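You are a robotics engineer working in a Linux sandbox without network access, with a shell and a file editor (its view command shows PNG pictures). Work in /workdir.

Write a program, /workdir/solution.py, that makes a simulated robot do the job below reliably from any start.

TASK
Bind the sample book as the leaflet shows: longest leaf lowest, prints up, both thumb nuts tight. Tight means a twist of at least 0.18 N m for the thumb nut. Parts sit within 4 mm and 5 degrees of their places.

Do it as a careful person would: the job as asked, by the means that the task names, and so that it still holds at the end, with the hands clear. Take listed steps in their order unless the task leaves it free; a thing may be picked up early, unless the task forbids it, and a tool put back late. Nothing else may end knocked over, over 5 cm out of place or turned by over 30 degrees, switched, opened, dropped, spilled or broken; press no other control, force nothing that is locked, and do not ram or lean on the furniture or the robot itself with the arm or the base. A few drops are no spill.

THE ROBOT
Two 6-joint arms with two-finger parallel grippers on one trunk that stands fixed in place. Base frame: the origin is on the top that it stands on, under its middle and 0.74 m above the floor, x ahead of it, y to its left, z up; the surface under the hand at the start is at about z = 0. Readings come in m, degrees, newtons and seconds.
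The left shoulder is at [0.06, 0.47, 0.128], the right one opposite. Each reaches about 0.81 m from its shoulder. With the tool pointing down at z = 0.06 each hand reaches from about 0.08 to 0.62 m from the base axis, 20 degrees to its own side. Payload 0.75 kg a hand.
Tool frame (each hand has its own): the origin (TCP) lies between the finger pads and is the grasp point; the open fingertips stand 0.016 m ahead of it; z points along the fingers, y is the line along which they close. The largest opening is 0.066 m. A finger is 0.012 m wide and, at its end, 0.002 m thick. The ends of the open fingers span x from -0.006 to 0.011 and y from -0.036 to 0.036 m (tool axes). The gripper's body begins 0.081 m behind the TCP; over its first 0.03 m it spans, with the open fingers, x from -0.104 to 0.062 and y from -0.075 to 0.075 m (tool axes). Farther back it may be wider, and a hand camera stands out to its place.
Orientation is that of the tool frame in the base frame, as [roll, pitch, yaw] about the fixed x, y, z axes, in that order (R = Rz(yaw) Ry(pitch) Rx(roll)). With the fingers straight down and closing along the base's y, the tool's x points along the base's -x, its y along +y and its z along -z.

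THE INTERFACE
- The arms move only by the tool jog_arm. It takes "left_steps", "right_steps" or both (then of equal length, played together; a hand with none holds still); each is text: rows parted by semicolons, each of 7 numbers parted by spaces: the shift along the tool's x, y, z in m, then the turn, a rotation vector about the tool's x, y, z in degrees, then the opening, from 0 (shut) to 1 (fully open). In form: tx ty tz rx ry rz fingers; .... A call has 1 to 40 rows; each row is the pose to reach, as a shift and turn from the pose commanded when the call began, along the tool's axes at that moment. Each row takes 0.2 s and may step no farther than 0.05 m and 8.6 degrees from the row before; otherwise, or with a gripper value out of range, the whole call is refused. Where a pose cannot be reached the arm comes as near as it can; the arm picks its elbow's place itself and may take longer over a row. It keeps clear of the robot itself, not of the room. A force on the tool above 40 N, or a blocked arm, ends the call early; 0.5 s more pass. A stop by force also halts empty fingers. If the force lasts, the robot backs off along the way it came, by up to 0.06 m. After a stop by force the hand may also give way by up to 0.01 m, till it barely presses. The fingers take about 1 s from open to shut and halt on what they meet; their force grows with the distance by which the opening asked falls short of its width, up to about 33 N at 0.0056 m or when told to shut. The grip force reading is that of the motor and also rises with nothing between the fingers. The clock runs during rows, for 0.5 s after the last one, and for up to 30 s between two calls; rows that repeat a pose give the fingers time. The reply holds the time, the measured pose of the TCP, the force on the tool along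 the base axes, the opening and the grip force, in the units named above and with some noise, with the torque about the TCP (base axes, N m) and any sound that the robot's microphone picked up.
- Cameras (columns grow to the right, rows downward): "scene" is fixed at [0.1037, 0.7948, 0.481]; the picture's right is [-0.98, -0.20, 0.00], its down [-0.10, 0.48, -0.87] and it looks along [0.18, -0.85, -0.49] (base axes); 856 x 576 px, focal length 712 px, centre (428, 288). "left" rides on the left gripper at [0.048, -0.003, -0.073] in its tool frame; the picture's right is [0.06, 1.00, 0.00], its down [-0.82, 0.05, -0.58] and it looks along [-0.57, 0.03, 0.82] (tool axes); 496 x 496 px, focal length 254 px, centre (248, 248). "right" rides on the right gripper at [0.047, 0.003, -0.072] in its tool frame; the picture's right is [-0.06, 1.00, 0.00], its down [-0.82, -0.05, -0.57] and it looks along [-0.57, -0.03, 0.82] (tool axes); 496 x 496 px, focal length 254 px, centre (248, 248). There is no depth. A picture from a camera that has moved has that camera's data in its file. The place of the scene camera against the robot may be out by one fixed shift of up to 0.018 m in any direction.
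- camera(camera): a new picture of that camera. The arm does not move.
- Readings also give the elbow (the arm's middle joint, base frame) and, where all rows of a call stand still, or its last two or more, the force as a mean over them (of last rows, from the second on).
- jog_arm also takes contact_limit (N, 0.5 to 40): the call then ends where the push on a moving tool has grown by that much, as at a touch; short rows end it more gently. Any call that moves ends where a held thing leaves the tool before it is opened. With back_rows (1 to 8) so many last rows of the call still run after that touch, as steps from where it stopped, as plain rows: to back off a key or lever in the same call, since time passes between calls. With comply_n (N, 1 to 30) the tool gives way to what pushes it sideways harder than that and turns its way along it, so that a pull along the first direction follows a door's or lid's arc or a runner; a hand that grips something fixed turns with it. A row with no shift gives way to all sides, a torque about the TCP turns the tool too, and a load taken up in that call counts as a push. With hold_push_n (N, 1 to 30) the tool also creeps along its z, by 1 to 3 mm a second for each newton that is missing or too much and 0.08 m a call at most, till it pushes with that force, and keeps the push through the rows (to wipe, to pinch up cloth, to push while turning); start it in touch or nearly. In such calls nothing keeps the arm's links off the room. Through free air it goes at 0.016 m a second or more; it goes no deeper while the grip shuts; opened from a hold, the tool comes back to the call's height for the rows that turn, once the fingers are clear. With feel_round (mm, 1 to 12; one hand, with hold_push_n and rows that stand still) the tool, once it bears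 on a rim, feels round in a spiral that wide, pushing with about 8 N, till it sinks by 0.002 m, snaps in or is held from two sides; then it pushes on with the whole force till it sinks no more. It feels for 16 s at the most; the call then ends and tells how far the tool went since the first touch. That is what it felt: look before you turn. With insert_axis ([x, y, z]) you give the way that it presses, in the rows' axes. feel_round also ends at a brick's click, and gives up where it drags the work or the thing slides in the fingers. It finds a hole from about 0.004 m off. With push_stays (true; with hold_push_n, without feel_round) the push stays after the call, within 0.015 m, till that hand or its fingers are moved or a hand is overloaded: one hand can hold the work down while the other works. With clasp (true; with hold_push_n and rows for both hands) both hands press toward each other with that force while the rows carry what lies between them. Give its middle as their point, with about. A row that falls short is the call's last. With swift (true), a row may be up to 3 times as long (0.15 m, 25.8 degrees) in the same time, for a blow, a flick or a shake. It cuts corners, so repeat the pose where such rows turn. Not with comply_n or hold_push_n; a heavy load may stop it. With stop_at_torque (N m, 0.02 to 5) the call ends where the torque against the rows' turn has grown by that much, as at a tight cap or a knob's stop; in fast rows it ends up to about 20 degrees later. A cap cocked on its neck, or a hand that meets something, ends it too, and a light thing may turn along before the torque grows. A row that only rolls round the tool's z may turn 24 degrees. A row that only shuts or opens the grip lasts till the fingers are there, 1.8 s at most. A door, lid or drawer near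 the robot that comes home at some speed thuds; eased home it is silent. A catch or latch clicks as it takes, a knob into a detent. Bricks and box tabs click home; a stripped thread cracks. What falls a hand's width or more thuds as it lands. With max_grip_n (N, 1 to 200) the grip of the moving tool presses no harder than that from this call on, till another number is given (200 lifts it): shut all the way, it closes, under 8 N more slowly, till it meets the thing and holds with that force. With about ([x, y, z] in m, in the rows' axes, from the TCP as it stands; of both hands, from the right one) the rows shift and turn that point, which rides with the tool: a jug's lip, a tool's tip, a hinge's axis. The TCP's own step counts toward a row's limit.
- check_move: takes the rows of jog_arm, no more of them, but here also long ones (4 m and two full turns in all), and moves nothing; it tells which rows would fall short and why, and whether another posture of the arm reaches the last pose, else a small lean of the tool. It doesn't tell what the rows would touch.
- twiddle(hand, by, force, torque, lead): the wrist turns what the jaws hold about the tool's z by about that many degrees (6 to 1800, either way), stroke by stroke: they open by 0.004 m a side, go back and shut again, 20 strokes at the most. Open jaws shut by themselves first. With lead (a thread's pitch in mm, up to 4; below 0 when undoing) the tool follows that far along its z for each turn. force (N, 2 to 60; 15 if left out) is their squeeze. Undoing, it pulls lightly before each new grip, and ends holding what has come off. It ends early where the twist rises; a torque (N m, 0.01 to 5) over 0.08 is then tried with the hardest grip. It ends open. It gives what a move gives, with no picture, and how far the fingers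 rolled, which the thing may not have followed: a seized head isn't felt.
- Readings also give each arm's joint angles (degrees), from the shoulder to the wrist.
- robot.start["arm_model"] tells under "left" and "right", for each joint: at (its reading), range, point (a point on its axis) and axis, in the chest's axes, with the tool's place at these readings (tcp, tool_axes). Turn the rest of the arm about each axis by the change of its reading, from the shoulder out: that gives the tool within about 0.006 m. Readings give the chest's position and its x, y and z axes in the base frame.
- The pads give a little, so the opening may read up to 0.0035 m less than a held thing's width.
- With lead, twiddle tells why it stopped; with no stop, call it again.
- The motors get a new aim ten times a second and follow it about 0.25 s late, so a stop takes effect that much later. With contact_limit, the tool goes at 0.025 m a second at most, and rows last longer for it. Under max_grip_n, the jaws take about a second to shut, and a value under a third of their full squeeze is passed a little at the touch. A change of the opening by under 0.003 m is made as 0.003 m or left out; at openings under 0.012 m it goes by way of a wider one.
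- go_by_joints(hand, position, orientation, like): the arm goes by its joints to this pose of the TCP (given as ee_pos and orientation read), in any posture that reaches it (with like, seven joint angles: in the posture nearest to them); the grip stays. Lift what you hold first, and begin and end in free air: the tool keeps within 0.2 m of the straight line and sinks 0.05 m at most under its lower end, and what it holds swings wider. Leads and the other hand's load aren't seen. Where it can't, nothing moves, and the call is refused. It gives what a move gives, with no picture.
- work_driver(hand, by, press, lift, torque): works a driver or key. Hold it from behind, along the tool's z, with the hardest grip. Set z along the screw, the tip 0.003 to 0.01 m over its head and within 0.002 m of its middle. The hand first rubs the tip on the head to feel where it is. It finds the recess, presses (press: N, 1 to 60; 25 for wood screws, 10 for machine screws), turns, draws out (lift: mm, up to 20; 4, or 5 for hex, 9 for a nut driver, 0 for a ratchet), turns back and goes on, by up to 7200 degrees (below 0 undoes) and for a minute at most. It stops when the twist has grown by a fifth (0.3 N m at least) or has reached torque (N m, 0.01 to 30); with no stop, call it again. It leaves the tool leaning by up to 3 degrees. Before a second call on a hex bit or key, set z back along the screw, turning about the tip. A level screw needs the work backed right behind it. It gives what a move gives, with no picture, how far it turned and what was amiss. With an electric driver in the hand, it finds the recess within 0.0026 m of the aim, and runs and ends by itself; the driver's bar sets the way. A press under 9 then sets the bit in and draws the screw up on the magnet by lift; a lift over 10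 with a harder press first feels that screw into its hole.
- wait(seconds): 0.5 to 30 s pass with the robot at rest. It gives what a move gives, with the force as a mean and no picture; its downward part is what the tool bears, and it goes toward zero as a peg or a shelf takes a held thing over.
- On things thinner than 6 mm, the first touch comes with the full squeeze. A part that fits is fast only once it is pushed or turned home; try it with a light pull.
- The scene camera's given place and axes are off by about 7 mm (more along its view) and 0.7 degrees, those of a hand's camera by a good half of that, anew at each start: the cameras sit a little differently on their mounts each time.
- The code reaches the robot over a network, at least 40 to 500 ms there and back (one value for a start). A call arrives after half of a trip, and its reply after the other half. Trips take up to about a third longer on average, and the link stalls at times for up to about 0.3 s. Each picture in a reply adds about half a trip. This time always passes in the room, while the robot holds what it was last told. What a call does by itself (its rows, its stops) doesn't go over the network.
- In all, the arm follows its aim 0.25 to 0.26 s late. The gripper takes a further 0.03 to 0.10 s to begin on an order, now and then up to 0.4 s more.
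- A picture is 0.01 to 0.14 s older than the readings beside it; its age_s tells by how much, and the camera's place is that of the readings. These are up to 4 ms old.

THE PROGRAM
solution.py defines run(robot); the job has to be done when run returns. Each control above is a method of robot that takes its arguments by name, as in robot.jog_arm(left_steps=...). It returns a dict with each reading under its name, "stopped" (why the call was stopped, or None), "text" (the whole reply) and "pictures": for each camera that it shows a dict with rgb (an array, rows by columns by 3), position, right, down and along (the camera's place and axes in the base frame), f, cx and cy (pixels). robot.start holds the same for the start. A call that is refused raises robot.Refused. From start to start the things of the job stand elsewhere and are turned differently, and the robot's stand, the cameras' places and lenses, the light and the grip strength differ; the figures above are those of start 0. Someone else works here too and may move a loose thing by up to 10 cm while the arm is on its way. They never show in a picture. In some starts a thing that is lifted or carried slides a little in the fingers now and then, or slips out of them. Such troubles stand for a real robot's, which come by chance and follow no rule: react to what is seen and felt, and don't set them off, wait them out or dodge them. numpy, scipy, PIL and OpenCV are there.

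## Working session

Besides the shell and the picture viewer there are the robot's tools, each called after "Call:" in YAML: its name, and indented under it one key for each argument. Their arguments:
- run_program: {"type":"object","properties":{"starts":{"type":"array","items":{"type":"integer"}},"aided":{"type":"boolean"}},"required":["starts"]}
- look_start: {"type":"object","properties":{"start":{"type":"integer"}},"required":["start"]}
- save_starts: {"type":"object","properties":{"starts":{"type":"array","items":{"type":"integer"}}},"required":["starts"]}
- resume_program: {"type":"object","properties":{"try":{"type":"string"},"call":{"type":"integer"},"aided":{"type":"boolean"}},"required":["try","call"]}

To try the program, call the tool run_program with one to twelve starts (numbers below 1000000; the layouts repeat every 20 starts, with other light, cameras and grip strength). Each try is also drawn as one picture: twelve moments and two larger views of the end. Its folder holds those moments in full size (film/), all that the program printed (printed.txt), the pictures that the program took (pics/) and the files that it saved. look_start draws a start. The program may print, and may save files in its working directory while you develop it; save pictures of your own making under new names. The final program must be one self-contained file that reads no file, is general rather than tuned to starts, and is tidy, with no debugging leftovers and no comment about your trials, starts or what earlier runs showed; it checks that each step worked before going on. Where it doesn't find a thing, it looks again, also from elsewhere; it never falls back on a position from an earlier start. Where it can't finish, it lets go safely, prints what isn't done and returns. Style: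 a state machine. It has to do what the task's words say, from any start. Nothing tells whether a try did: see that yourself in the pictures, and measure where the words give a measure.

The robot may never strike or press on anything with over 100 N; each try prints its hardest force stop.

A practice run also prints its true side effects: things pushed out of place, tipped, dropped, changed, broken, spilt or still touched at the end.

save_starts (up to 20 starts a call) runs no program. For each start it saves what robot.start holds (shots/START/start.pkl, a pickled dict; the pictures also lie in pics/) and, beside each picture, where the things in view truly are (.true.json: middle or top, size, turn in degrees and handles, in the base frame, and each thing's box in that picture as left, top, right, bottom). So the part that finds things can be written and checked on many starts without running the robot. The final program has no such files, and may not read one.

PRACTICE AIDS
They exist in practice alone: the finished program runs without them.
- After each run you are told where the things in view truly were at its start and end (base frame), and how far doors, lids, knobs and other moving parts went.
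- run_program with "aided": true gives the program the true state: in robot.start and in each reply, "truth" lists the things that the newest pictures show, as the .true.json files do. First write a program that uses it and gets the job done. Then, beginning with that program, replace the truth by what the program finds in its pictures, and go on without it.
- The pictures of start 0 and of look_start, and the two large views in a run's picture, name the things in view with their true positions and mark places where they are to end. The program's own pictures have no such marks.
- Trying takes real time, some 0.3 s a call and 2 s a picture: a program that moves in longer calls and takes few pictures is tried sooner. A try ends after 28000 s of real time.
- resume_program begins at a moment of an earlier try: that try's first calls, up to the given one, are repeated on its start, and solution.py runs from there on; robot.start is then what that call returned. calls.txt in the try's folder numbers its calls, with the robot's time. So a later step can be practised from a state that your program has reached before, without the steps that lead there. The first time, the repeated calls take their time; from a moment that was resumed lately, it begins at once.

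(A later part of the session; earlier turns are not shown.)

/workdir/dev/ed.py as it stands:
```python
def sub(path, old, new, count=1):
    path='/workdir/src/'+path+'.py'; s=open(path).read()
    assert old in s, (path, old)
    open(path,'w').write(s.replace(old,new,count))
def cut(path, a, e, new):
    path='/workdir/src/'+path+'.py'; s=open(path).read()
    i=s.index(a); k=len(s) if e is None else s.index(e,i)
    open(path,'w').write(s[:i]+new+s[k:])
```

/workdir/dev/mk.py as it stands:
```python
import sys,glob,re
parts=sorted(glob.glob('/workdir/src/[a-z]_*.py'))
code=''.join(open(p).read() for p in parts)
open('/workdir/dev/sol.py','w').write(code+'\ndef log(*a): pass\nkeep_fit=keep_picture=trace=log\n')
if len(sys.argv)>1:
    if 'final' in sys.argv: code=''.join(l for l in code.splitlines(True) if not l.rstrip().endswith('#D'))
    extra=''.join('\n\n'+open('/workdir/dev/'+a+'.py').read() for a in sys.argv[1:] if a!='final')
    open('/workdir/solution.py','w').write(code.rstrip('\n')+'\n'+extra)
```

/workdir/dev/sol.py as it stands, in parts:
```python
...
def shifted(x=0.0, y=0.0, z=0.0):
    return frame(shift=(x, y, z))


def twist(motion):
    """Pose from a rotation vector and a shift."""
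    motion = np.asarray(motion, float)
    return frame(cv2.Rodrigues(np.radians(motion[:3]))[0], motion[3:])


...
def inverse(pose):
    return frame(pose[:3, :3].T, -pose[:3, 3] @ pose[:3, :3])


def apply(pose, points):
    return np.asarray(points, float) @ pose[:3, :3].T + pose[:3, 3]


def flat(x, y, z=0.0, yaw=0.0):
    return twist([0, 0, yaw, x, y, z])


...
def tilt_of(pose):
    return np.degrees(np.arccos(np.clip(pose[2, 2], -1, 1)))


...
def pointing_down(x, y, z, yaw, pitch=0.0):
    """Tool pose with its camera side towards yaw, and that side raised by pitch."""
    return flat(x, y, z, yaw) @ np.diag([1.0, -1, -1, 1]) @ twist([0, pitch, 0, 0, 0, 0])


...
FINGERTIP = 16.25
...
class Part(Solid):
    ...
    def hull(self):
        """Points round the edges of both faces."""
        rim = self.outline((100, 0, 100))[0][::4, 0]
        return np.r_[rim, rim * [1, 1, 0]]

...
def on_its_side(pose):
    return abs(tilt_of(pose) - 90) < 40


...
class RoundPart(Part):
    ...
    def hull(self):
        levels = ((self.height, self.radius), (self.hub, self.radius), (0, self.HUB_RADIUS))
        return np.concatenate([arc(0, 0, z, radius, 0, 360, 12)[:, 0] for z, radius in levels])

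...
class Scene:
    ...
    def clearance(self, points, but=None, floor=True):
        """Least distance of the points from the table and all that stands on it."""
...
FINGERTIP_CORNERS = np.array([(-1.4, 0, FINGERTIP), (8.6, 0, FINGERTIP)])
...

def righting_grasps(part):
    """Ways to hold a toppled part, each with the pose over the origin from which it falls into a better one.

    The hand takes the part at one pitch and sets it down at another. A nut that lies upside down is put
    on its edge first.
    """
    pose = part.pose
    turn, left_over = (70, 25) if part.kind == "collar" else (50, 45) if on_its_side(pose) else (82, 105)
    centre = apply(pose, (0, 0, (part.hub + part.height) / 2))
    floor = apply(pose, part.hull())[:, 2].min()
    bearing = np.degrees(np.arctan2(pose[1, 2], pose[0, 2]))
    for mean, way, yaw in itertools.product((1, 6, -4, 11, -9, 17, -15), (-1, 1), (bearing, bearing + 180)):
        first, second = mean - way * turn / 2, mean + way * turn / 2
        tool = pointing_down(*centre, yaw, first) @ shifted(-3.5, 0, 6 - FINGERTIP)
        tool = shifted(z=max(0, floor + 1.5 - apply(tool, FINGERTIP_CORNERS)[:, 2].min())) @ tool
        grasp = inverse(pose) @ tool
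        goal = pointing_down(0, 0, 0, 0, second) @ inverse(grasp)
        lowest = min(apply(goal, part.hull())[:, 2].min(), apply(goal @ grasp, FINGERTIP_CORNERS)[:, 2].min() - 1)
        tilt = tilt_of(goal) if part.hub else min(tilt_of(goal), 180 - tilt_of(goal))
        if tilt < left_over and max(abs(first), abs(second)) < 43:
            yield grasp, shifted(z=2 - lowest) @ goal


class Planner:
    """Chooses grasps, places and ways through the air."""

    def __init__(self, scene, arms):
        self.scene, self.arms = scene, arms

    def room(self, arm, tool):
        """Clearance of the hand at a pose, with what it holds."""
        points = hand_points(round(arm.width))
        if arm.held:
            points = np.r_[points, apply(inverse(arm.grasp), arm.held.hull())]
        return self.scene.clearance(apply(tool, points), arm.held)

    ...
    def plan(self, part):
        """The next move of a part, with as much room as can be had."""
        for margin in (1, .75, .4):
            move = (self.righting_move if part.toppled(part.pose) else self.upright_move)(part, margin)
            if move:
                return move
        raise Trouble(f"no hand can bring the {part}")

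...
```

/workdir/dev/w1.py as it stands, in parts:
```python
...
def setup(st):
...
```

```bash
cd /workdir/dev; export OMP_NUM_THREADS=1 OPENBLAS_NUM_THREADS=1; cat > w2.py <<'E'
from w1 import *
rng=np.random.default_rng(int(sys.argv[1]))
kind=sys.argv[2]; N=int(sys.argv[3]); ok=0
for k in range(N):
    st=int(rng.integers(20)); job,O=setup(st); sc=job.scene
    for p in sc.parts[:8]: p.pose=p.seat
    part=sc.parts[8] if kind=='collar' else sc.parts[11]
    if kind!='collar':
        for p in sc.parts[8:11]: p.pose=p.seat
    if part.pose is None: continue
    src=part.pose[:2,3]
    for _ in range(50):
        xy=src+(np.array([0,-92])-src)*rng.uniform(0,.5)+rng.normal(0,15,2); yaw=rng.uniform(0,360)
        pose=flat(*xy,part.radius,yaw)@twist([0,90,0,0,0,0])@shifted(z=-(part.height+part.hub)/2) if kind!='inv' else flat(*xy,part.height,yaw)@twist([180,0,0,0,0,0])
        if sc.clearance(apply(pose,part.hull()),part,floor=False)>2: break
    part.pose=pose; t0=time.time()
    try:
        arm,g,here,there=job.planner.plan(part); ok+=1
        tool=here@g; t2=there@g
        pit=lambda T:np.degrees(np.arcsin(T[2,0]))
        msg='%s pitch %.0f>%.0f tilt %.0f there %s'%(arm.side,pit(tool),pit(t2),tilt_of(there),there[:3,3].round())
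    except Trouble as e: msg='FAIL'
    print(st,O[:2],xy.round(),'yaw %.0f'%yaw,'room %.0f'%sc.clearance(apply(pose,part.hull()),part,floor=False),msg,'%.0fs'%(time.time()-t0),flush=True)
print(kind,ok,N)
E
(timeout 500 python3 w2.py 1 nut 24 > /tmp/w2a.txt 2>&1 &); timeout 280 python3 w2.py 0 collar 24;  timeout 200 python3 w2.py 2 inv 10; cat /tmp/w2a.txt
```

```text
17 [305.  30.] [ -97. -111.] yaw 293 room 21 right pitch 36>-34 tilt 160 there [154.   6.  29.] 0s
12 [305.  80.] [ 95. -57.] yaw 196 room 8 left pitch 31>-39 tilt 20 there [150.   0.   6.] 0s
11 [255. -70.] [121.  80.] yaw 45 room 33 left pitch -34>36 tilt 20 there [151.  -5.   6.] 0s
18 [205.  30.] [153. -58.] yaw 320 room 14 right pitch -34>36 tilt 160 there [188.  -0.  29.] 0s
1 [255. -20.] [ 88. -54.] yaw 283 room 3 FAIL 0s
18 [205.  30.] [176. -30.] yaw 121 room 27 left pitch -29>41 tilt 20 there [201.  -5.   6.] 0s
11 [255. -70.] [107.  48.] yaw 19 room 19 right pitch 36>-34 tilt 160 there [155.   5.  29.] 0s
3 [305. -70.] [ 96. -88.] yaw 345 room 10 right pitch -34>36 tilt 20 there [124. -45.   6.] 0s
12 [305.  80.] [116. -55.] yaw 296 room 30 right pitch 36>-34 tilt 20 there [150.  -1.   6.] 0s
7 [305.  30.] [-136.   74.] yaw 131 room 40 left pitch -34>36 tilt 160 there [123. -13.  29.] 0s
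2 [255. -70.] [ 94. -83.] yaw 340 room 7 right pitch -34>36 tilt 20 there [126.   5.   6.] 0s
1 [255. -20.] [ 95. -54.] yaw 183 room 10 right pitch -34>36 tilt 160 there [123.  13.  29.] 0s
13 [255.  30.] [161.  66.] yaw 291 room 35 left pitch -29>41 tilt 160 there [123. -13.  29.] 0s
15 [255. -20.] [-103.  -24.] yaw 297 room 16 right pitch 31>-39 tilt 20 there [125. -51.   6.] 0s
15 [255. -20.] [-108.  -54.] yaw 271 room 5 right pitch 36>-34 tilt 160 there [126. -43.  29.] 0s
10 [205.  30.] [143.  46.] yaw 261 room 21 left pitch 36>-34 tilt 160 there [126. -57.  29.] 0s
4 [255. -20.] [182. -94.] yaw 174 room 40 right pitch 36>-34 tilt 20 there [125. -26.   6.] 0s
5 [205. -70.] [ 127. -102.] yaw 119 room 40 right pitch 36>-34 tilt 160 there [176.  32.  29.] 0s
12 [305.  80.] [123. -51.] yaw 59 room 36 left pitch 36>-34 tilt 20 there [149.   0.   6.] 0s
18 [205.  30.] [141. -44.] yaw 258 room 2 FAIL 0s
19 [255. -70.] [ 155. -167.] yaw 207 room 40 FAIL 0s
12 [305.  80.] [134. -57.] yaw 55 room 40 left pitch -34>36 tilt 20 there [149.  -5.   6.] 0s
7 [305.  30.] [-104.   63.] yaw 6 room 19 left pitch 36>-34 tilt 20 there [125.   1.   6.] 0s
11 [255. -70.] [103.  32.] yaw 39 room 15 left pitch -34>36 tilt 20 there [151.  -5.   6.] 0s
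collar 21 24
16 [305.  30.] [124. -66.] yaw 216 room 38 right pitch -40>42 tilt 98 there [124.   5.  18.] 0s
5 [205. -70.] [109. 117.] yaw 245 room 32 left pitch -40>42 tilt 98 there [124.  -5.  18.] 0s
9 [205. -20.] [-95.  18.] yaw 301 room 8 FAIL 1s
16 [305.  30.] [139.   3.] yaw 276 room 40 left pitch -40>42 tilt 98 there [124.  -5.  18.] 0s
15 [255. -20.] [-94. -90.] yaw 217 room 8 right pitch -40>42 tilt 98 there [124.   5.  18.] 0s
8 [305.  30.] [-102.   52.] yaw 36 room 15 left pitch -40>42 tilt 98 there [149.  -5.  18.] 0s
5 [205. -70.] [95. 75.] yaw 337 room 9 left pitch -40>42 tilt 98 there [124.  -5.  18.] 0s
9 [205. -20.] [-115.   60.] yaw 282 room 29 left pitch -40>42 tilt 98 there [121.  -3.  18.] 1s
1 [255. -20.] [108.  91.] yaw 115 room 22 left pitch -40>42 tilt 98 there [124.  -5.  18.] 0s
0 [255. -20.] [225. -55.] yaw 188 room 32 right pitch -40>42 tilt 98 there [123.   4.  18.] 0s
inv 9 10
9 [205. -20.] [-97.  48.] yaw 198 room 15 FAIL 0s
10 [205.  30.] [119. 109.] yaw 119 room 36 left pitch -19>31 tilt 40 there [175.  -2.   8.] 0s
9 [205. -20.] [-87.  49.] yaw 145 room 4 FAIL 0s
15 [255. -20.] [-107.  -86.] yaw 101 room 20 right pitch -24>26 tilt 40 there [126.  -1.   8.] 0s
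9 [205. -20.] [-98. -36.] yaw 195 room 16 FAIL 0s
9 [205. -20.] [-94.  54.] yaw 42 room 10 left pitch -19>31 tilt 40 there [123.  -1.   8.] 0s
8 [305.  30.] [-103.   15.] yaw 231 room 17 left pitch 26>-24 tilt 40 there [146.   3.   8.] 0s
12 [305.  80.] [92. 46.] yaw 53 room 7 left pitch 26>-24 tilt 40 there [121.   3.   8.] 0s
10 [205.  30.] [122.  69.] yaw 310 room 36 left pitch 26>-24 tilt 40 there [173.   4.   8.] 0s
16 [305.  30.] [ 89. -59.] yaw 101 room 4 FAIL 0s
9 [205. -20.] [-90.  22.] yaw 212 room 7 FAIL 0s
4 [255. -20.] [-115.  283.] yaw 298 room 40 left pitch 26>-24 tilt 40 there [123.   4.   8.] 0s
9 [205. -20.] [-92.  37.] yaw 152 room 9 FAIL 0s
17 [305.  30.] [ 95. -48.] yaw 261 room 9 FAIL 0s
10 [205.  30.] [107.  60.] yaw 292 room 20 left pitch 26>-24 tilt 40 there [173.   4.   8.] 0s
13 [255.  30.] [108.  68.] yaw 359 room 27 left pitch 26>-24 tilt 40 there [123.   4.   8.] 0s
1 [255. -20.] [120.  83.] yaw 141 room 36 left pitch 26>-24 tilt 40 there [123.   4.   8.] 0s
4 [255. -20.] [-133.  251.] yaw 351 room 40 left pitch 26>-24 tilt 40 there [123.   4.   8.] 0s
0 [255. -20.] [145. -68.] yaw 142 room 40 right pitch 26>-24 tilt 40 there [124.  -5.   8.] 0s
12 [305.  80.] [98. 59.] yaw 137 room 13 left pitch -24>26 tilt 40 there [124.  -2.   8.] 0s
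14 [255.  80.] [-129.   27.] yaw 103 room 40 left pitch -14>36 tilt 40 there [124.  -3.   8.] 0s
10 [205.  30.] [105. 145.] yaw 306 room 40 left pitch 26>-24 tilt 40 there [173.   4.   8.] 0s
4 [255. -20.] [-76. 115.] yaw 274 room 4 FAIL 0s
12 [305.  80.] [139. 105.] yaw 172 room 40 left pitch 26>-24 tilt 40 there [121.   3.   8.] 0s
nut 16 24
```

```bash
cd /workdir/dev; export OMP_NUM_THREADS=1 OPENBLAS_NUM_THREADS=1; python3 - <<'E'
from ed import *
cut('g_plan','def righting_grasps','class Planner','''def righting_grasps(part):
    """Ways to hold a toppled part, each with the pose over the origin from which it falls into a better one.

    The hand takes the part at one pitch and sets it down at another. A nut that lies upside down is put
    on its edge first. The last ways leave the part as it lies, to right it where there is more room.
    """
    pose = part.pose
    turn, left_over = (70, 25) if part.kind == "collar" else (50, 45) if on_its_side(pose) else (82, 105)
    centre = apply(pose, (0, 0, (part.hub + part.height) / 2))
    floor = apply(pose, part.hull())[:, 2].min()
    bearing = np.degrees(np.arctan2(pose[1, 2], pose[0, 2]))
    pitches = [(mean - way * turn / 2, mean + way * turn / 2) for mean in (1, 6, -4, 11, -9, 17) for way in (-1, 1)]
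    pitches += [(pitch, pitch) for pitch in (0, 12, -12, 24, 36)]
    for (first, second), yaw in itertools.product(pitches, (bearing, bearing + 180)):
        tool = pointing_down(*centre, yaw, first) @ shifted(-3.5, 0, 6 - FINGERTIP)
        tool = shifted(z=max(0, floor + 1.5 - apply(tool, FINGERTIP_CORNERS)[:, 2].min())) @ tool
        grasp = inverse(pose) @ tool
        goal = pointing_down(0, 0, 0, 0, second) @ inverse(grasp)
        lowest = min(apply(goal, part.hull())[:, 2].min(), apply(goal @ grasp, FINGERTIP_CORNERS)[:, 2].min() - 1)
        tilt = tilt_of(goal) if part.hub else min(tilt_of(goal), 180 - tilt_of(goal))
        if (tilt < left_over or first == second) and max(abs(first), abs(second)) < 43:
            yield grasp, shifted(z=2 - lowest) @ goal


''')
E
python3 mk.py shim; (timeout 500 python3 w2.py 1 nut 24 > /tmp/w2a.txt 2>&1 &); timeout 280 python3 w2.py 0 collar 24 | grep -v "36\|41\|39";  timeout 200 python3 w2.py 2 inv 10 | grep -v ">42"; sleep 3; grep -v "tilt 40" /tmp/w2a.txt
```

```text
1 [255. -20.] [ 88. -54.] yaw 283 room 3 FAIL 0s
11 [255. -70.] [107.  48.] yaw 19 room 19 right pitch 0>0 tilt 90 there [157.   6.  12.] 0s
19 [255. -70.] [ 155. -167.] yaw 207 room 40 right pitch 0>0 tilt 90 there [179.   8.  12.] 0s
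collar 22 24
9 [205. -20.] [-95.  18.] yaw 301 room 8 right pitch 12>12 tilt 180 there [122.  -5.  16.] 1s
9 [205. -20.] [-115.   60.] yaw 282 room 29 left pitch 12>12 tilt 180 there [129.   4.  16.] 1s
inv 10 10
9 [205. -20.] [-97.  48.] yaw 198 room 15 left pitch 12>12 tilt 90 there [122.  -2.  16.] 0s
9 [205. -20.] [-87.  49.] yaw 145 room 4 left pitch 24>24 tilt 90 there [127.   1.  16.] 0s
9 [205. -20.] [-98. -36.] yaw 195 room 16 right pitch 12>12 tilt 90 there [127.   3.  16.] 0s
16 [305.  30.] [ 89. -59.] yaw 101 room 4 right pitch 0>0 tilt 90 there [119. -61.  16.] 1s
9 [205. -20.] [-90.  22.] yaw 212 room 7 left pitch 12>12 tilt 90 there [123.  -3.  16.] 0s
9 [205. -20.] [-92.  37.] yaw 152 room 9 left pitch 12>12 tilt 90 there [123.  -3.  16.] 0s
17 [305.  30.] [ 95. -48.] yaw 261 room 9 right pitch 0>0 tilt 90 there [128. -45.  16.] 1s
4 [255. -20.] [-76. 115.] yaw 274 room 4 FAIL 0s
nut 23 24
```

Call:
run_program:
  starts: [58]

```text
start 58: the program ran to its end; ended at 4685 s after 2138 calls; force stops 1, the hardest at 40 N; side effects: none; picture: runs/022_start58/film.png
truly, at the start (base frame, m): blue wave leaf middle [0.321, 0.324, 0.016], turned -93.0 degrees; red fern leaf middle [0.16, -0.235, 0.016], turned -90.0 degrees; green grass leaf middle [0.16, 0.309, 0.016], turned 91.0 degrees; purple vine leaf middle [0.336, -0.264, 0.016], turned -92.0 degrees; yellow lozenge leaf middle [0.241, 0.281, 0.016], turned -92.0 degrees; grey scroll leaf middle [0.248, -0.339, 0.016], turned -88.0 degrees; pink blossom leaf middle [0.25, -0.188, 0.016], turned 92.0 degrees; cream title leaf middle [0.245, 0.411, 0.016], turned -90.0 degrees; binding bar middle [0.326, 0.009, 0.005], turned -17.0 degrees; spacer collar middle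 [0.405, -0.004, 0.012], turned 166.0 degrees; spacer collar middle [0.312, 0.098, 0.012], turned -137.0 degrees; thumb nut middle [0.413, 0.119, 0.007], turned 8.0 degrees; thumb nut middle [0.51, -0.252, 0.007], turned 107.0 degrees; sample book leaflet middle [0.549, 0.004, 0.133], turned -92.0 degrees; sample book back middle [0.205, 0.03, 0.028], turned -90.0 degrees
truly, at the end (base frame, m): blue wave leaf middle [0.204, 0.029, 0.015], turned -89.0 degrees; red fern leaf middle [0.204, 0.02, 0.018], turned -89.0 degrees; green grass leaf middle [0.204, 0.011, 0.021], turned -89.0 degrees; purple vine leaf middle [0.204, 0.002, 0.024], turned -89.0 degrees; yellow lozenge leaf middle [0.205, -0.007, 0.027], turned -89.0 degrees; grey scroll leaf middle [0.205, -0.016, 0.03], turned -90.0 degrees; pink blossom leaf middle [0.205, -0.025, 0.033], turned -90.0 degrees; cream title leaf middle [0.205, -0.034, 0.036], turned -90.0 degrees; binding bar middle [0.204, -0.063, 0.044], turned -90.0 degrees; spacer collar middle [0.162, -0.063, 0.026], turned 24.0 degrees; spacer collar middle [0.248, -0.063, 0.026], turned 83.0 degrees; thumb nut middle [0.162, -0.063, 0.063], turned -177.0 degrees; thumb nut middle [0.248, -0.063, 0.056], turned 91.0 degrees
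While in run_down: the left arm was stopped (stopped in row 15 (left hand): the force on the tool passed its limit at 40 N (the readings are from after the stop); the commanded pose is now the measured one)
While in run_down: the left arm was stopped (stopped in row 31 (left hand): the held thing left the tool; the commanded pose is now the measured one)
While in run_down: the left arm was stopped (stopped in row 8 (left hand): the held thing left the tool; the commanded pose is now the measured one)
While in run_down: the nut is not on its post
While in inspect: the nut is not on its seat
While in start_nut: the right arm was stopped (stopped in row 15 (right hand): the held thing left the tool; the commanded pose is now the measured one)
While in run_down: the nut does not run down
While in run_down: the nut does not run down
While in run_down: the nut does not run down
While in run_down: the nut does not run down
While in run_down: the nut does not run down
While in run_down: the nut does not run down
While in run_down: the nut does not run down
While in run_down: the nut does not run down
While in run_down: the nut does not run down
While in run_down: the nut does not run down
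Not done: nut
```

```bash
cd /workdir/runs/022_start58; n=$(grep -n "PLAN nut" log.txt | head -1 | cut -d: -f1); tail -n +$n log.txt | grep -v "^   print\|^   fit" | cut -c1-170 | head -130
```

```text
PLAN nut right yaw 0 tilt 30 [ 307.24 -281.73   -0.74] 75 [175.   0.   0.] 75
== reach call 330 t 569
   miss [-0.16 -0.23  0.24  0.17 -0.97 20.19]
   miss [-0.19 -0.31  0.32  1.04  0.03  1.94]
== grip call 338 t 586
   grip width 26.2 [-0.01  0.08 -0.   -0.1  -0.16  0.67]
== put_down call 341 t 588
== choose call 347 t 603
PLAN nut left yaw 0 tilt 0 [175.   0.   0.] 105 [ 43. -92.  49.] 75
== reach call 347 t 603
   miss [ 0.15 -0.15  0.26  0.36 -1.06 16.07]
   miss [ 0.27 -0.31  0.13 -0.36 -0.01  0.56]
== grip call 354 t 623
   grip width 26.6 [ 0.14 -0.49  0.16  0.   -0.47 -1.37]
== aim call 357 t 625
  at [-0.19 -0.75 -0.55 -1.96  1.6  22.77] z 71.8 w 25.2
  at [-0.01 -0.07  0.12  0.89 -2.13 12.68] z 61.7 w 25.2
  at [-0.24  1.02  0.37  0.86  0.08 10.39] z 59.4 w 25.5
  at [ 0.13  0.65 -0.09  1.07 -0.68 10.16] z 59.2 w 25.2
  at [ 0.28 -0.07  0.3   0.05 -0.19 11.73] z 60.7 w 25.2
== start_nut call 371 t 638
  at [-0.12  0.31  0.18  0.46 -0.5   8.03] z 57.0 w 25.2
   spun -146..149 of 149 torque -0.04 w 25.2 [-0.26  0.08  0.52]
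== run_down call 377 t 654
  nut [0.34 0.26 8.1 ] hand [ 0.03 -0.07  0.14 -0.89 -0.47  0.41]
   spun -146..148 of 149 torque -0.04 w 25.2 [0.52 1.99 1.52]
  nut [0.7  0.14 7.84] hand [-0.02  0.08 -0.02 -0.07  0.22  0.77]
   spun -146..148 of 149 torque -0.01 w 26.9 [-0.26  0.3   1.88]
  nut [0.78 0.21 8.22] hand [ 0.16  0.12  0.2   0.29 -0.24 -0.23]
   spun -146..148 of 149 torque -0.03 w 25.2 [-0.34 -0.41  2.07]
  nut [0.8  0.2  7.62] hand [ 0.15 -0.02 -0.19 -0.15  0.17 -1.08]
   spun -146..149 of 149 torque -0.03 w 25.2 [-0.47  0.46  4.12]
  nut [ 0.75 -0.03  7.58] hand [ 0.06  0.16 -0.15 -0.4   0.22  0.18]
   spun -146..149 of 149 torque 0.03 w 26.9 [-0.65 -0.74  3.19]
  nut [ 0.83 -0.03  7.77] hand [-0.19 -0.23 -0.2  -0.02  0.57 -1.79]
   spun -146..149 of 149 torque 0.00 w 25.2 [-1.06 -0.76  4.15]
  nut [ 0.68 -0.08  7.78] hand [-0.06  0.17  0.18  0.06  0.31 -0.83]
   spun -146..148 of 149 torque -0.04 w 25.2 [-0.34 -0.18  2.78]
  nut [ 0.82 -0.1   7.68] hand [-0.02  0.06  0.15 -0.48  0.01  0.15]
   spun -146..148 of 149 torque -0.02 w 25.2 [-0.53  0.77  0.35]
  nut [ 0.62 -0.    7.74] hand [-0.13 -0.06  0.11 -0.37  0.77 -0.55]
   STOPPED call 465 stopped in row 15 (left hand): the force on the tool passed its limit at 40 N (the readings are from after the stop); the commanded pose is now the me
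   roll the left arm was stopped (stopped in row 15 (left hand): the force on the tool passed its limit at 40 N (the readings are from after the stop); the commanded pose
TROUBLE run_down the left arm was stopped (stopped in row 15 (left hand): the force on the tool passed its limit at 40 N (the readings are from after the stop); the comma
== recover call 465 t 869
== inspect call 468 t 873
  seat [ 0.01  0.19  0.   -0.58 -0.76  6.7 ]
== choose call 469 t 873
== run_down call 469 t 873
  nut [ 0.64 -0.28  7.55] hand [ 0.26  0.05  0.03 -0.02 -0.62 -0.67]
   spun -146..149 of 149 torque -0.05 w 25.2 [-0.14  0.59 -0.92]
  nut [0.79 0.02 7.98] hand [ 0.04  0.04 -0.15 -0.01 -0.23 -1.09]
   STOPPED call 487 stopped in row 12 (left hand): the torque grew by the amount asked; the commanded pose is now the measured one
   roll the left arm was stopped (stopped in row 12 (left hand): the torque grew by the amount asked; the commanded pose is now the measured one)
   spun -146..-84 of 149 torque 0.02 w 26.6 [-1.   -0.12  5.37]
  nut [0.69 0.43 7.92] hand [-0.05  0.08  0.13  0.09  0.42  0.26]
   STOPPED call 502 stopped in row 4 (left hand): the torque grew by the amount asked; the commanded pose is now the measured one
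   roll the left arm was stopped (stopped in row 4 (left hand): the torque grew by the amount asked; the commanded pose is now the measured one)
   spun -146..-137 of 149 torque 0.09 w 26.9 [-0.22  0.05  2.14]
  nut [0.59 0.59 8.29] hand [ 0.02  0.09  0.06 -0.4  -0.33 -0.36]
   spun -146..149 of 149 torque -0.06 w 26.6 [-0.51 -0.39  3.07]
  nut [0.54 0.19 8.26] hand [ 0.22  0.12  0.19  0.21 -0.06 -0.35]
   spun -146..148 of 149 torque -0.01 w 25.2 [-0.73 -2.32  4.39]
  nut [0.48 0.78 8.05] hand [ 0.11 -0.02  0.09 -0.55  0.12 -1.62]
   spun -146..148 of 149 torque 0.02 w 26.9 [-0.48 -1.65  4.96]
  nut [0.6  0.61 7.77] hand [-0.17 -0.33 -0.2   0.15 -0.14 -1.04]
   STOPPED call 534 stopped in row 17 (left hand): the torque grew by the amount asked; the commanded pose is now the measured one
   roll the left arm was stopped (stopped in row 17 (left hand): the torque grew by the amount asked; the commanded pose is now the measured one)
   spun -146..-53 of 149 torque 0.04 w 25.2 [-0.26 -0.58  1.99]
  nut [0.56 0.56 8.14] hand [-0.11  0.06  0.37 -0.02 -0.01 -0.12]
   STOPPED call 541 stopped in row 3 (left hand): the torque grew by the amount asked; the commanded pose is now the measured one
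   roll the left arm was stopped (stopped in row 3 (left hand): the torque grew by the amount asked; the commanded pose is now the measured one)
   spun -146..-142 of 149 torque 0.04 w 25.2 [-0.38 -0.22  2.79]
  nut [0.66 0.6  8.22] hand [ 0.2   0.16 -0.16  0.05 -0.11 -0.47]
   STOPPED call 552 stopped in row 11 (left hand): the torque grew by the amount asked; the commanded pose is now the measured one
   roll the left arm was stopped (stopped in row 11 (left hand): the torque grew by the amount asked; the commanded pose is now the measured one)
   spun -146..-82 of 149 torque 0.05 w 18.9 [9.72 6.17 1.3 ]
  nut [0.18 0.36 8.71] hand [-0.07 -0.07  0.05 -0.2  -0.43  0.68]
   spun -146..149 of 149 torque -0.02 w 25.2 [-0.34  0.59  2.05]
  nut [0.55 0.64 8.17] hand [ 0.02 -0.01 -0.21 -1.09 -0.2  -0.27]
   STOPPED call 571 stopped in row 14 (left hand): the torque grew by the amount asked; the commanded pose is now the measured one
   roll the left arm was stopped (stopped in row 14 (left hand): the torque grew by the amount asked; the commanded pose is now the measured one)
   spun -146..-65 of 149 torque 0.05 w 25.2 [-0.31 -1.14  2.13]
  nut [0.77 0.54 8.09] hand [ 0.31  0.27 -0.02  0.3  -0.49 -0.89]
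   STOPPED call 582 stopped in row 31 (left hand): the held thing left the tool; the commanded pose is now the measured one
   roll the left arm was stopped (stopped in row 31 (left hand): the held thing left the tool; the commanded pose is now the measured one)
TROUBLE run_down the left arm was stopped (stopped in row 31 (left hand): the held thing left the tool; the commanded pose is now the measured one) [0.0, 37.4000000000000
== recover call 582 t 1102
== inspect call 585 t 1109
  seat [ 0.1   0.24 -0.   -0.35 -0.46  6.74]
== choose call 586 t 1109
== run_down call 586 t 1109
  nut [0.56 0.08 7.51] hand [ 0.27 -0.04  0.14 -0.51  0.4   0.03]
   STOPPED call 594 stopped in row 4 (left hand): the torque grew by the amount asked; the commanded pose is now the measured one
   roll the left arm was stopped (stopped in row 4 (left hand): the torque grew by the amount asked; the commanded pose is now the measured one)
   spun -146..-142 of 149 torque 0.05 w 25.2 [ 0.38 -0.2  -0.33]
  nut [0.56 0.47 8.02] hand [-0.15 -0.37  0.12 -1.97  0.16  0.18]
   STOPPED call 610 stopped in row 3 (left hand): the torque grew by the amount asked; the commanded pose is now the measured one
   roll the left arm was stopped (stopped in row 3 (left hand): the torque grew by the amount asked; the commanded pose is now the measured one)
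   spun -146..-140 of 149 torque 0.00 w 25.2 [-0.25 -0.88 -1.47]
  nut [0.54 0.48 8.06] hand [-0.25  0.05 -0.17 -0.39  0.67  0.11]
   STOPPED call 619 stopped in row 3 (left hand): the torque grew by the amount asked; the commanded pose is now the measured one
   roll the left arm was stopped (stopped in row 3 (left hand): the torque grew by the amount asked; the commanded pose is now the measured one)
   spun -146..-141 of 149 torque 0.02 w 25.2 [-1.54  1.44 -1.  ]
  nut [0.67 0.72 8.44] hand [-0.08  0.25 -0.09 -0.62 -0.5  -0.32]
   STOPPED call 629 stopped in row 4 (left hand): the torque grew by the amount asked; the commanded pose is now the measured one
   roll the left arm was stopped (stopped in row 4 (left hand): the torque grew by the amount asked; the commanded pose is now the measured one)
   spun -146..-139 of 149 torque -0.03 w 25.5 [-1.16 -0.07 -0.54]
  nut [0.54 0.83 8.56] hand [ 0.04  0.08 -0.01  0.06 -0.58 -0.65]
   STOPPED call 641 stopped in row 3 (left hand): the torque grew by the amount asked; the commanded pose is now the measured one
   roll the left arm was stopped (stopped in row 3 (left hand): the torque grew by the amount asked; the commanded pose is now the measured one)
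   spun -146..-141 of 149 torque 0.05 w 25.2 [-0.85  0.14  0.21]
  nut [0.57 0.59 8.25] hand [ 0.11  0.01 -0.19 -0.57  0.55  0.47]
   STOPPED call 649 stopped in row 4 (left hand): the torque grew by the amount asked; the commanded pose is now the measured one
   roll the left arm was stopped (stopped in row 4 (left hand): the torque grew by the amount asked; the commanded pose is now the measured one)
   spun -146..-140 of 149 torque 0.01 w 25.5 [-0.41 -0.52 -0.59]
  nut [0.42 0.58 8.33] hand [-0.05 -0.03 -0.21 -0.85  0.05 -0.68]
   STOPPED call 661 stopped in row 8 (left hand): the held thing left the tool; the commanded pose is now the measured one
   roll the left arm was stopped (stopped in row 8 (left hand): the held thing left the tool; the commanded pose is now the measured one)
TROUBLE run_down the left arm was stopped (stopped in row 8 (left hand): the held thing left the tool; the commanded pose is now the measured one) [0.0, 37.40000000000000
== recover call 661 t 1217
== inspect call 664 t 1224
  seat [-0.01  0.26  0.   -0.34 -0.07  6.83]
== choose call 665 t 1224
== run_down call 665 t 1224
  nut [0.19 0.53 8.3 ] hand [-0.04  0.08 -0.02 -0.73  0.55  0.03]
   spun -146..149 of 149 torque -0.01 w 25.2 [6.06 0.09 5.46]
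TROUBLE run_down the nut is not on its post [47.300000000000004, 37.400000000000006]
== recover call 679 t 1253
== inspect call 682 t 1256
```

```bash
cd /workdir/runs/022_start58; n=$(grep -n "inspect call 682" log.txt | head -1 | cut -d: -f1); tail -n +$n log.txt | grep -v "^   print\|^   fit\|   roll\|^== \|   miss" | sed 's/STOPPED call \([0-9]*\) stopped in row \([0-9]*\) (.* hand): /STOP \1 r\2 /; s/; the commanded.*//' | cut -c1-110 | head -90
```

```text
TROUBLE inspect the nut is not on its seat [47.300000000000004, 37.400000000000006]
   picture 173 [ 89.66 -87.85 254.37]
   found nut 0.85 [ 178.1  -132.85   -0.68] yaw 0 tilt 1
PLAN nut right yaw 0 tilt 0 [ 178.1  -132.85   -0.68] -105 [ 43. -92.  49.] -105
   either 175 72 0.90 tilt 1
   grip width 25.5 [-0.01  0.22  0.21  0.45 -0.37  1.17]
  at [ 0.26 -0.01  0.22  2.83  3.9  22.56] z 71.6 w 25.2
  at [ 0.13 -0.03  0.28 -0.66  0.82 13.73] z 62.7 w 25.2
  at [-0.17 -0.27 -0.03 -0.49  0.22 10.33] z 59.3 w 25.2
  at [ 0.25 -0.19  0.09 -0.15  0.14  7.52] z 56.5 w 25.2
   STOP 708 r15 the held thing left the tool
TROUBLE start_nut the right arm was stopped (stopped in row 15 (right hand): the held thing left the tool
  seat [ 0.1   0.34 -0.   -0.51 -0.14  7.  ]
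  nut [-0.05  0.03  7.88] hand [ 0.16 -0.42 -0.12 -1.38 -0.24 -1.08]
   spun -148..146 of 147 torque 0.00 w 25.2 [0.51 2.33 0.11]
  nut [0.42 0.19 6.94] hand [-0.01  0.12 -0.02  0.    0.34  0.09]
   spun -149..146 of 146 torque 0.03 w 26.9 [-0.35  1.15 -1.21]
  nut [0.34 0.18 5.76] hand [-0.09 -0.01 -0.04 -0.97  0.1  -0.48]
   spun -149..146 of 146 torque 0.02 w 25.2 [-0.53  2.11  0.33]
  nut [0.41 0.15 4.7 ] hand [-0.04  0.04 -0.34 -0.23  0.55 -1.37]
   spun -149..146 of 146 torque -0.01 w 26.9 [-0.25  1.49  0.86]
  nut [0.43 0.12 3.68] hand [ 0.2   0.   -0.09 -0.02 -0.6  -0.89]
   spun -149..146 of 146 torque 0.05 w 25.2 [-0.37  2.52 -0.23]
  nut [ 0.38 -0.02  2.84] hand [-0.03 -0.07 -0.21  0.22  0.44 -1.43]
   spun -149..146 of 146 torque 0.04 w 26.9 [-0.3   1.36  0.81]
  nut [0.36 0.05 1.79] hand [-0.05 -0.02 -0.19 -0.49  0.38 -0.71]
   STOP 776 r40 the torque grew by the amount asked
   spun -149..130 of 146 torque -0.14 w 25.2 [-0.36  1.66  0.41]
  nut [ 0.39 -0.04  0.83] hand [-0.08 -0.31 -0.23 -1.44  0.33 -0.42]
  nut [ 0.35 -0.13  1.03] hand [ 0.05  0.08  0.09 -1.19 -0.53  0.07]
   STOP 793 r6 the torque grew by the amount asked
   tightened 9.6 torque -0.07 w 25.2 True [ 0.1   1.24 -0.15]
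PLAN nut left yaw 0 tilt 0 [207.51  87.65   0.68] 90 [-43. -92.  49.] 180
   grip width 26.9 [-0.05 -0.03  0.01  0.11  0.06  0.01]
  at [ 0.44  0.24  0.39  2.46  2.32 28.21] z 77.2 w 26.9
  at [-0.35 -0.1  -0.05 -3.3  -0.59 11.37] z 60.4 w 26.9
  at [ 0.33 -0.53 -0.02  0.06  1.2  11.3 ] z 60.3 w 26.6
  at [ 0.04 -0.64 -0.01  0.52  0.64 11.35] z 60.3 w 26.6
  at [-0.05 -0.22  0.02  0.59  0.27 10.8 ] z 59.8 w 26.6
  at [ 0.45 -0.2  -0.04  0.41  0.33  8.  ] z 57.0 w 26.6
   spun -77..148 of 148 torque -0.01 w 25.2 [-1.23 -0.66  1.06]
  nut [-0.57  0.3   8.01] hand [ 0.09  0.03  0.05 -0.14  0.08 -1.65]
   spun -83..147 of 147 torque -0.01 w 25.2 [ 0.41 -0.93  1.25]
  nut [-0.44  0.06  7.93] hand [ 0.29 -0.26 -0.1  -0.06 -0.76  0.32]
   spun -82..148 of 148 torque -0.01 w 25.2 [ 0.51 -0.54  0.2 ]
  nut [-0.42  0.19  7.9 ] hand [ 0.23 -0.09 -0.24 -0.41 -0.6  -1.47]
   spun -82..147 of 148 torque 0.00 w 25.2 [ 0.25 -0.45  2.36]
  nut [-0.65  0.17  8.23] hand [ 0.35 -0.02  0.1  -0.09  0.14  0.39]
   spun -78..147 of 147 torque 0.00 w 25.2 [-0.19  1.22 -1.63]
  nut [-1.12  0.41  8.23] hand [-0.22  0.2  -0.16  0.17  0.47  0.3 ]
   spun -83..147 of 147 torque -0.04 w 25.2 [ 0.57 -0.24  0.91]
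  nut [-1.12 -0.25  8.58] hand [-0.25  0.16 -0.05 -0.15  0.52  0.29]
   spun -83..147 of 147 torque 0.01 w 25.2 [0.89 1.1  0.4 ]
  nut [-0.65 -0.14  8.01] hand [-0.11  0.06 -0.28 -1.25 -0.11 -0.99]
   spun -82..147 of 148 torque -0.03 w 25.2 [ 0.35 -1.19  1.95]
  nut [-0.96  0.08  8.5 ] hand [-0.23  0.08  0.13 -0.57 -0.79 -0.05]
   spun -83..147 of 147 torque -0.01 w 25.2 [ 0.45 -1.54  0.85]
  nut [-0.42 -0.42  7.52] hand [-0.11  0.01 -0.2  -0.39  0.21  0.06]
   spun -82..148 of 148 torque 0.01 w 25.2 [ 0.54 -0.18  0.38]
  nut [-0.49 -0.4   7.84] hand [ 0.02  0.    0.04 -0.7   0.76 -1.02]
   spun -83..147 of 147 torque -0.04 w 25.2 [ 0.01 -0.03 -0.12]
  nut [-0.61  0.2   7.82] hand [-0.26 -0.02 -0.   -1.33  0.5  -0.66]
   spun -83..147 of 147 torque 0.02 w 25.2 [-0.13 -1.61 -0.2 ]
  nut [-0.7   0.33  8.13] hand [ 0.04 -0.02  0.21 -0.35  0.05 -0.24]
   spun -78..147 of 147 torque 0.01 w 25.2 [ 0.33 -0.82  1.37]
  nut [-0.58  0.27  7.87] hand [-0.03  0.02  0.09 -0.18  0.9  -1.35]
   spun -78..147 of 147 torque 0.01 w 25.2 [-0.46  0.13  1.44]
  nut [-0.95  0.16  7.81] hand [ 0.11  0.11 -0.06 -0.12 -0.27 -0.97]
   spun -83..147 of 147 torque -0.04 w 25.2 [ 0.42 -1.46  0.64]
  nut [-0.92 -0.47  8.19] hand [ 0.05  0.07  0.26  0.12 -0.11 -0.47]
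   spun -83..147 of 147 torque -0.03 w 25.2 [ 0.98 -0.38  1.7 ]
  nut [-0.22 -0.47  7.42] hand [-0.17  0.11 -0.04 -0.3   0.03  0.49]
   spun -83..147 of 147 torque -0.04 w 25.2 [-0.15 -0.4  -0.02]
TROUBLE run_down the nut does not run down [25.2, 48.300000000000004]
  seat [ 0.74 -0.43 -0.    0.82  0.26  8.05]
  nut [-0.39 -0.07  7.31] hand [ 0.01 -0.03  0.22 -0.51 -0.46 -0.46]
   spun -83..147 of 147 torque -0.03 w 25.2 [ 0.08 -0.82  1.54]
  nut [-0.82  0.16  8.06] hand [-0.17 -0.21  0.08 -0.21 -0.3  -0.55]
   spun -83..147 of 147 torque -0.03 w 25.2 [ 0.14 -1.1   1.39]
  nut [-0.77  0.05  7.77] hand [-0.08  0.07  0.06 -0.32  0.01 -0.89]
   spun -83..147 of 147 torque 0.01 w 25.2 [-0.06 -0.14  2.26]
  nut [-1.06 -0.09  8.04] hand [ 0.04 -0.03 -0.13 -0.33 -0.81 -0.31]
   spun -82..147 of 148 torque -0.03 w 25.2 [ 0.31 -0.53  1.63]
  nut [-0.87 -0.15  7.91] hand [-0.11 -0.08  0.15 -0.62  0.38  0.67]
   spun -83..147 of 147 torque -0.04 w 25.2 [ 0.4  -0.49 -0.71]
  nut [-0.74  0.09  7.93] hand [-0.13  0.03 -0.19 -1.2   0.61 -0.64]
   spun -82..147 of 148 torque -0.04 w 25.2 [ 0.1  -1.42 -0.25]
  nut [-0.78  0.18  8.33] hand [ 0.29  0.07  0.05  0.21 -0.61 -1.57]
   spun -83..147 of 147 torque -0.02 w 25.2 [0.18 0.16 1.81]
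  nut [-1.22 -0.15  8.7 ] hand [-0.03  0.09  0.17 -0.13  0.58  0.17]
```

```bash
cd /workdir/dev; cat calls.py; python3 calls.py 022_start58 371 400 | cut -c1-200
```

```text
import pickle,sys,glob
f=open(glob.glob('/workdir/runs/'+sys.argv[1]+'/calls.pkl')[0],'rb'); a,b=int(sys.argv[2]),int(sys.argv[3]); i=-1
while 1:
    try: n,kw,r=pickle.load(f)
    except EOFError: break
    i+=1
    if a<=i<=b and n!='camera':
        s='left' if 'left_steps' in kw or kw.get('hand')=='left' else 'right'; st=kw.get(s+'_steps','')
        print(i,n,s[0],st.count(';')+1,[round(float(x)*(1e3 if k<3 else 1),1) for k,x in enumerate(st.split(';')[-1].split())],'t',r['time_s'],[round(x*1e3,1) for x in r[s+'_ee_pos']],[x for k,x in enumerate(r[s+'_joint angles']) if k!=2],r[s+'_ft_force'],r[s+'_gripper_width'],r[s+'_finger_force'],r['stopped'],[l for l in r['text'].splitlines() if not l.startswith(('left_','right_','chest','time','stopped'))])
372 jog_arm l 5 [0.4, -0.5, -7.0, -0.9, -1.2, 0.1, 0.0] t 639.5 [249.1, -62.7, 73.4] [71.1, 49.9, 40.6, -1.8, 90.2, -35.7] [2.2, -6.5, 4.0] 0.0252 20.0 None ["left joints allow a turn about the tool's
374 jog_arm l 16 [0.7, 1.4, 2.3, 0.7, -0.2, 110.0, 0.0] t 643.6 [248.8, -62.1, 74.5] [71.1, 49.8, 40.6, -1.9, 90.4, -145.2] [0.3, 0.9, -3.2] 0.0252 19.9 None ["left joints allow a turn about the tool'
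375 jog_arm l 2 [-0.3, -0.2, -1.3, 0.1, 0.0, -0.6, 0.0] t 644.6 [248.7, -62.1, 74.5] [71.1, 49.8, 40.6, -1.9, 90.4, -145.5] [-1.3, 1.6, -4.3] 0.0252 20.1 None ["left joints allow a turn about the tool
376 jog_arm l 40 [-1.0, -0.3, 10.7, 0.0, -1.2, 72.7, 0.0] t 653.1 [248.6, -63.1, 74.3] [71.2, 50.4, 39.5, -2.0, 91.1, 141.6] [-0.5, -1.4, 9.0] 0.0252 19.8 None ["left joints allow a turn about the too
377 jog_arm l 1 [0.0, 0.0, 0.0, -0.0, 0.0, -7.4, 0.0] t 653.9 [248.7, -63.1, 74.3] [71.2, 50.4, 39.6, -2.0, 91.0, 149.1] [0.0, -0.8, 8.5] 0.0252 19.6 None ["left joints allow a turn about the tool's z
378 jog_arm l 2 [1.5, -0.7, -10.5, 0.6, 0.8, 0.4, 0.7] t 654.9 [248.7, -62.5, 75.6] [71.2, 50.4, 39.4, -2.2, 91.4, 149.3] [-1.1, 4.7, -1.2] 0.0483 0.2 None ["left joints allow a turn about the tool's 
379 jog_arm l 26 [-0.5, -0.0, -1.3, 0.2, 0.1, -174.6, 0.7] t 660.6 [250.0, -63.7, 79.7] [71.2, 50.4, 38.6, -2.4, 91.8, -35.9] [1.7, -5.2, 0.3] 0.0483 0.0 None ["left joints allow a turn about the tool
380 jog_arm l 2 [0.2, 0.4, -7.1, 0.1, -2.4, -0.9, 0.7] t 661.6 [247.1, -63.2, 75.6] [71.0, 48.9, 42.1, -1.0, 89.1, -35.7] [3.2, -9.2, -0.8] 0.0483 0.1 None ["left joints allow a turn about the tool's 
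382 jog_arm l 2 [1.1, 2.1, 14.0, 0.5, 1.2, 0.3, 0.7] t 662.9 [249.4, -62.9, 77.1] [70.7, 48.8, 41.9, -0.8, 89.1, -35.9] [-2.0, 5.6, 0.2] 0.0483 0.0 None ["left joints allow a turn about the tool's z o
383 jog_arm l 2 [0.3, -4.9, 4.8, 0.7, 0.6, 0.4, 0.7] t 663.8 [249.2, -61.0, 73.2] [70.7, 49.1, 42.2, -0.8, 89.3, -36.3] [-0.1, 4.8, -0.3] 0.0483 0.2 None ["left joints allow a turn about the tool's z 
384 jog_arm l 2 [-4.0, 2.7, -23.4, -1.7, -2.4, -0.1, 0.7] t 665.0 [248.8, -64.6, 79.1] [70.8, 49.1, 41.1, -0.8, 89.5, -36.3] [0.0, -3.2, -0.9] 0.0483 0.0 None ["left joints allow a turn about the tool
385 jog_arm l 2 [3.3, -1.0, 4.8, 0.5, 0.7, -0.1, 0.7] t 665.9 [248.1, -62.9, 74.7] [70.8, 48.9, 42.2, -0.8, 88.9, -36.3] [4.4, -9.4, 0.6] 0.0483 0.0 None ["left joints allow a turn about the tool's z 
386 jog_arm l 16 [0.1, -0.3, 7.7, 0.9, -0.0, 110.2, 0.7] t 669.7 [248.3, -63.5, 76.5] [70.8, 48.9, 41.9, -0.8, 89.0, -146.4] [-1.1, 1.3, -0.2] 0.0483 0.1 None ["left joints allow a turn about the tool
387 jog_arm l 2 [0.7, 0.4, -1.8, -0.1, 0.2, -0.1, 0.0] t 670.7 [249.3, -63.1, 76.5] [70.7, 48.9, 41.9, -0.8, 89.0, -146.5] [-1.5, 3.2, 0.6] 0.0269 19.7 None ["left joints allow a turn about the tool's
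388 jog_arm l 40 [-0.4, -1.6, 10.7, 0.0, -1.2, 72.0, 0.0] t 679.7 [250.2, -60.7, 75.8] [70.6, 49.2, 41.5, -0.8, 89.9, 141.2] [-4.6, 11.4, 3.5] 0.0252 19.5 None ["left joints allow a turn about the too
389 jog_arm l 1 [0.0, 0.0, 0.0, -0.0, 0.0, -7.4, 0.0] t 680.5 [249.9, -60.6, 75.7] [70.6, 48.9, 42.0, -0.8, 89.5, 148.4] [-0.6, 4.0, 11.7] 0.0252 20.1 None ["left joints allow a turn about the tool's 
390 jog_arm l 2 [-1.8, -0.5, -9.9, 0.2, 0.4, 0.3, 0.7] t 681.4 [250.4, -61.5, 78.0] [70.6, 48.9, 41.6, -0.9, 89.7, 148.6] [1.3, -3.7, 0.9] 0.0473 0.1 None ["left joints allow a turn about the tool's z
391 jog_arm l 26 [0.9, -0.8, -2.3, -0.4, 0.4, -175.3, 0.7] t 687.2 [250.7, -62.4, 79.8] [70.6, 48.9, 41.3, -0.9, 89.8, -35.9] [-1.1, -0.7, 0.5] 0.0473 0.1 None ["left joints allow a turn about the too
392 jog_arm l 2 [-1.9, -2.3, -5.1, -0.5, -0.7, 0.3, 0.7] t 688.2 [248.6, -63.2, 78.4] [70.8, 48.9, 41.5, -0.9, 89.5, -36.2] [2.4, -7.4, -0.2] 0.0473 0.0 None ["left joints allow a turn about the tool'
393 jog_arm l 2 [1.8, 2.4, 0.3, -0.0, -0.0, -0.5, 0.7] t 689.1 [248.5, -63.1, 78.1] [70.8, 48.9, 41.6, -0.9, 89.4, -36.3] [3.5, -6.8, 1.0] 0.0473 0.1 None ["left joints allow a turn about the tool's z
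395 jog_arm l 2 [0.7, -0.5, 19.0, 1.0, 1.4, 0.1, 0.7] t 690.4 [249.8, -61.8, 72.6] [70.7, 49.0, 42.5, -0.9, 88.8, -36.5] [-2.1, 5.1, -0.6] 0.0473 0.1 None ["left joints allow a turn about the tool's z
396 jog_arm l 2 [-3.8, -1.1, -14.4, -0.8, -1.2, 0.1, 0.7] t 691.5 [249.0, -63.9, 78.0] [70.8, 49.0, 41.4, -0.9, 89.4, -36.4] [0.3, -2.5, -0.2] 0.0473 0.1 None ["left joints allow a turn about the tool
397 jog_arm l 2 [2.1, -0.1, 5.0, 0.3, 0.4, 0.2, 0.7] t 692.4 [248.7, -63.6, 72.1] [70.8, 49.0, 42.5, -0.9, 88.3, -36.4] [2.7, -5.0, 0.6] 0.0473 0.2 None ["left joints allow a turn about the tool's z o
398 jog_arm l 2 [-0.1, 2.2, -4.8, -0.2, -0.3, -0.2, 0.7] t 693.4 [249.9, -62.8, 76.7] [70.7, 49.0, 41.6, -0.9, 89.4, -36.5] [-0.1, 2.0, -1.8] 0.0473 0.1 None ["left joints allow a turn about the tool'
399 jog_arm l 2 [-0.6, -3.4, 4.7, 0.3, 0.4, -0.0, 0.7] t 694.4 [250.1, -63.0, 73.9] [70.7, 49.0, 42.2, -0.9, 88.7, -36.5] [1.9, -4.9, 0.1] 0.0473 0.1 None ["left joints allow a turn about the tool's z
400 jog_arm l 2 [-1.4, 0.7, -4.9, -0.3, -0.3, -0.1, 0.7] t 695.3 [249.3, -63.2, 76.9] [70.8, 49.0, 41.6, -0.9, 89.3, -36.5] [-0.9, 2.9, -1.1] 0.0473 0.1 None ["left joints allow a turn about the tool'
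```

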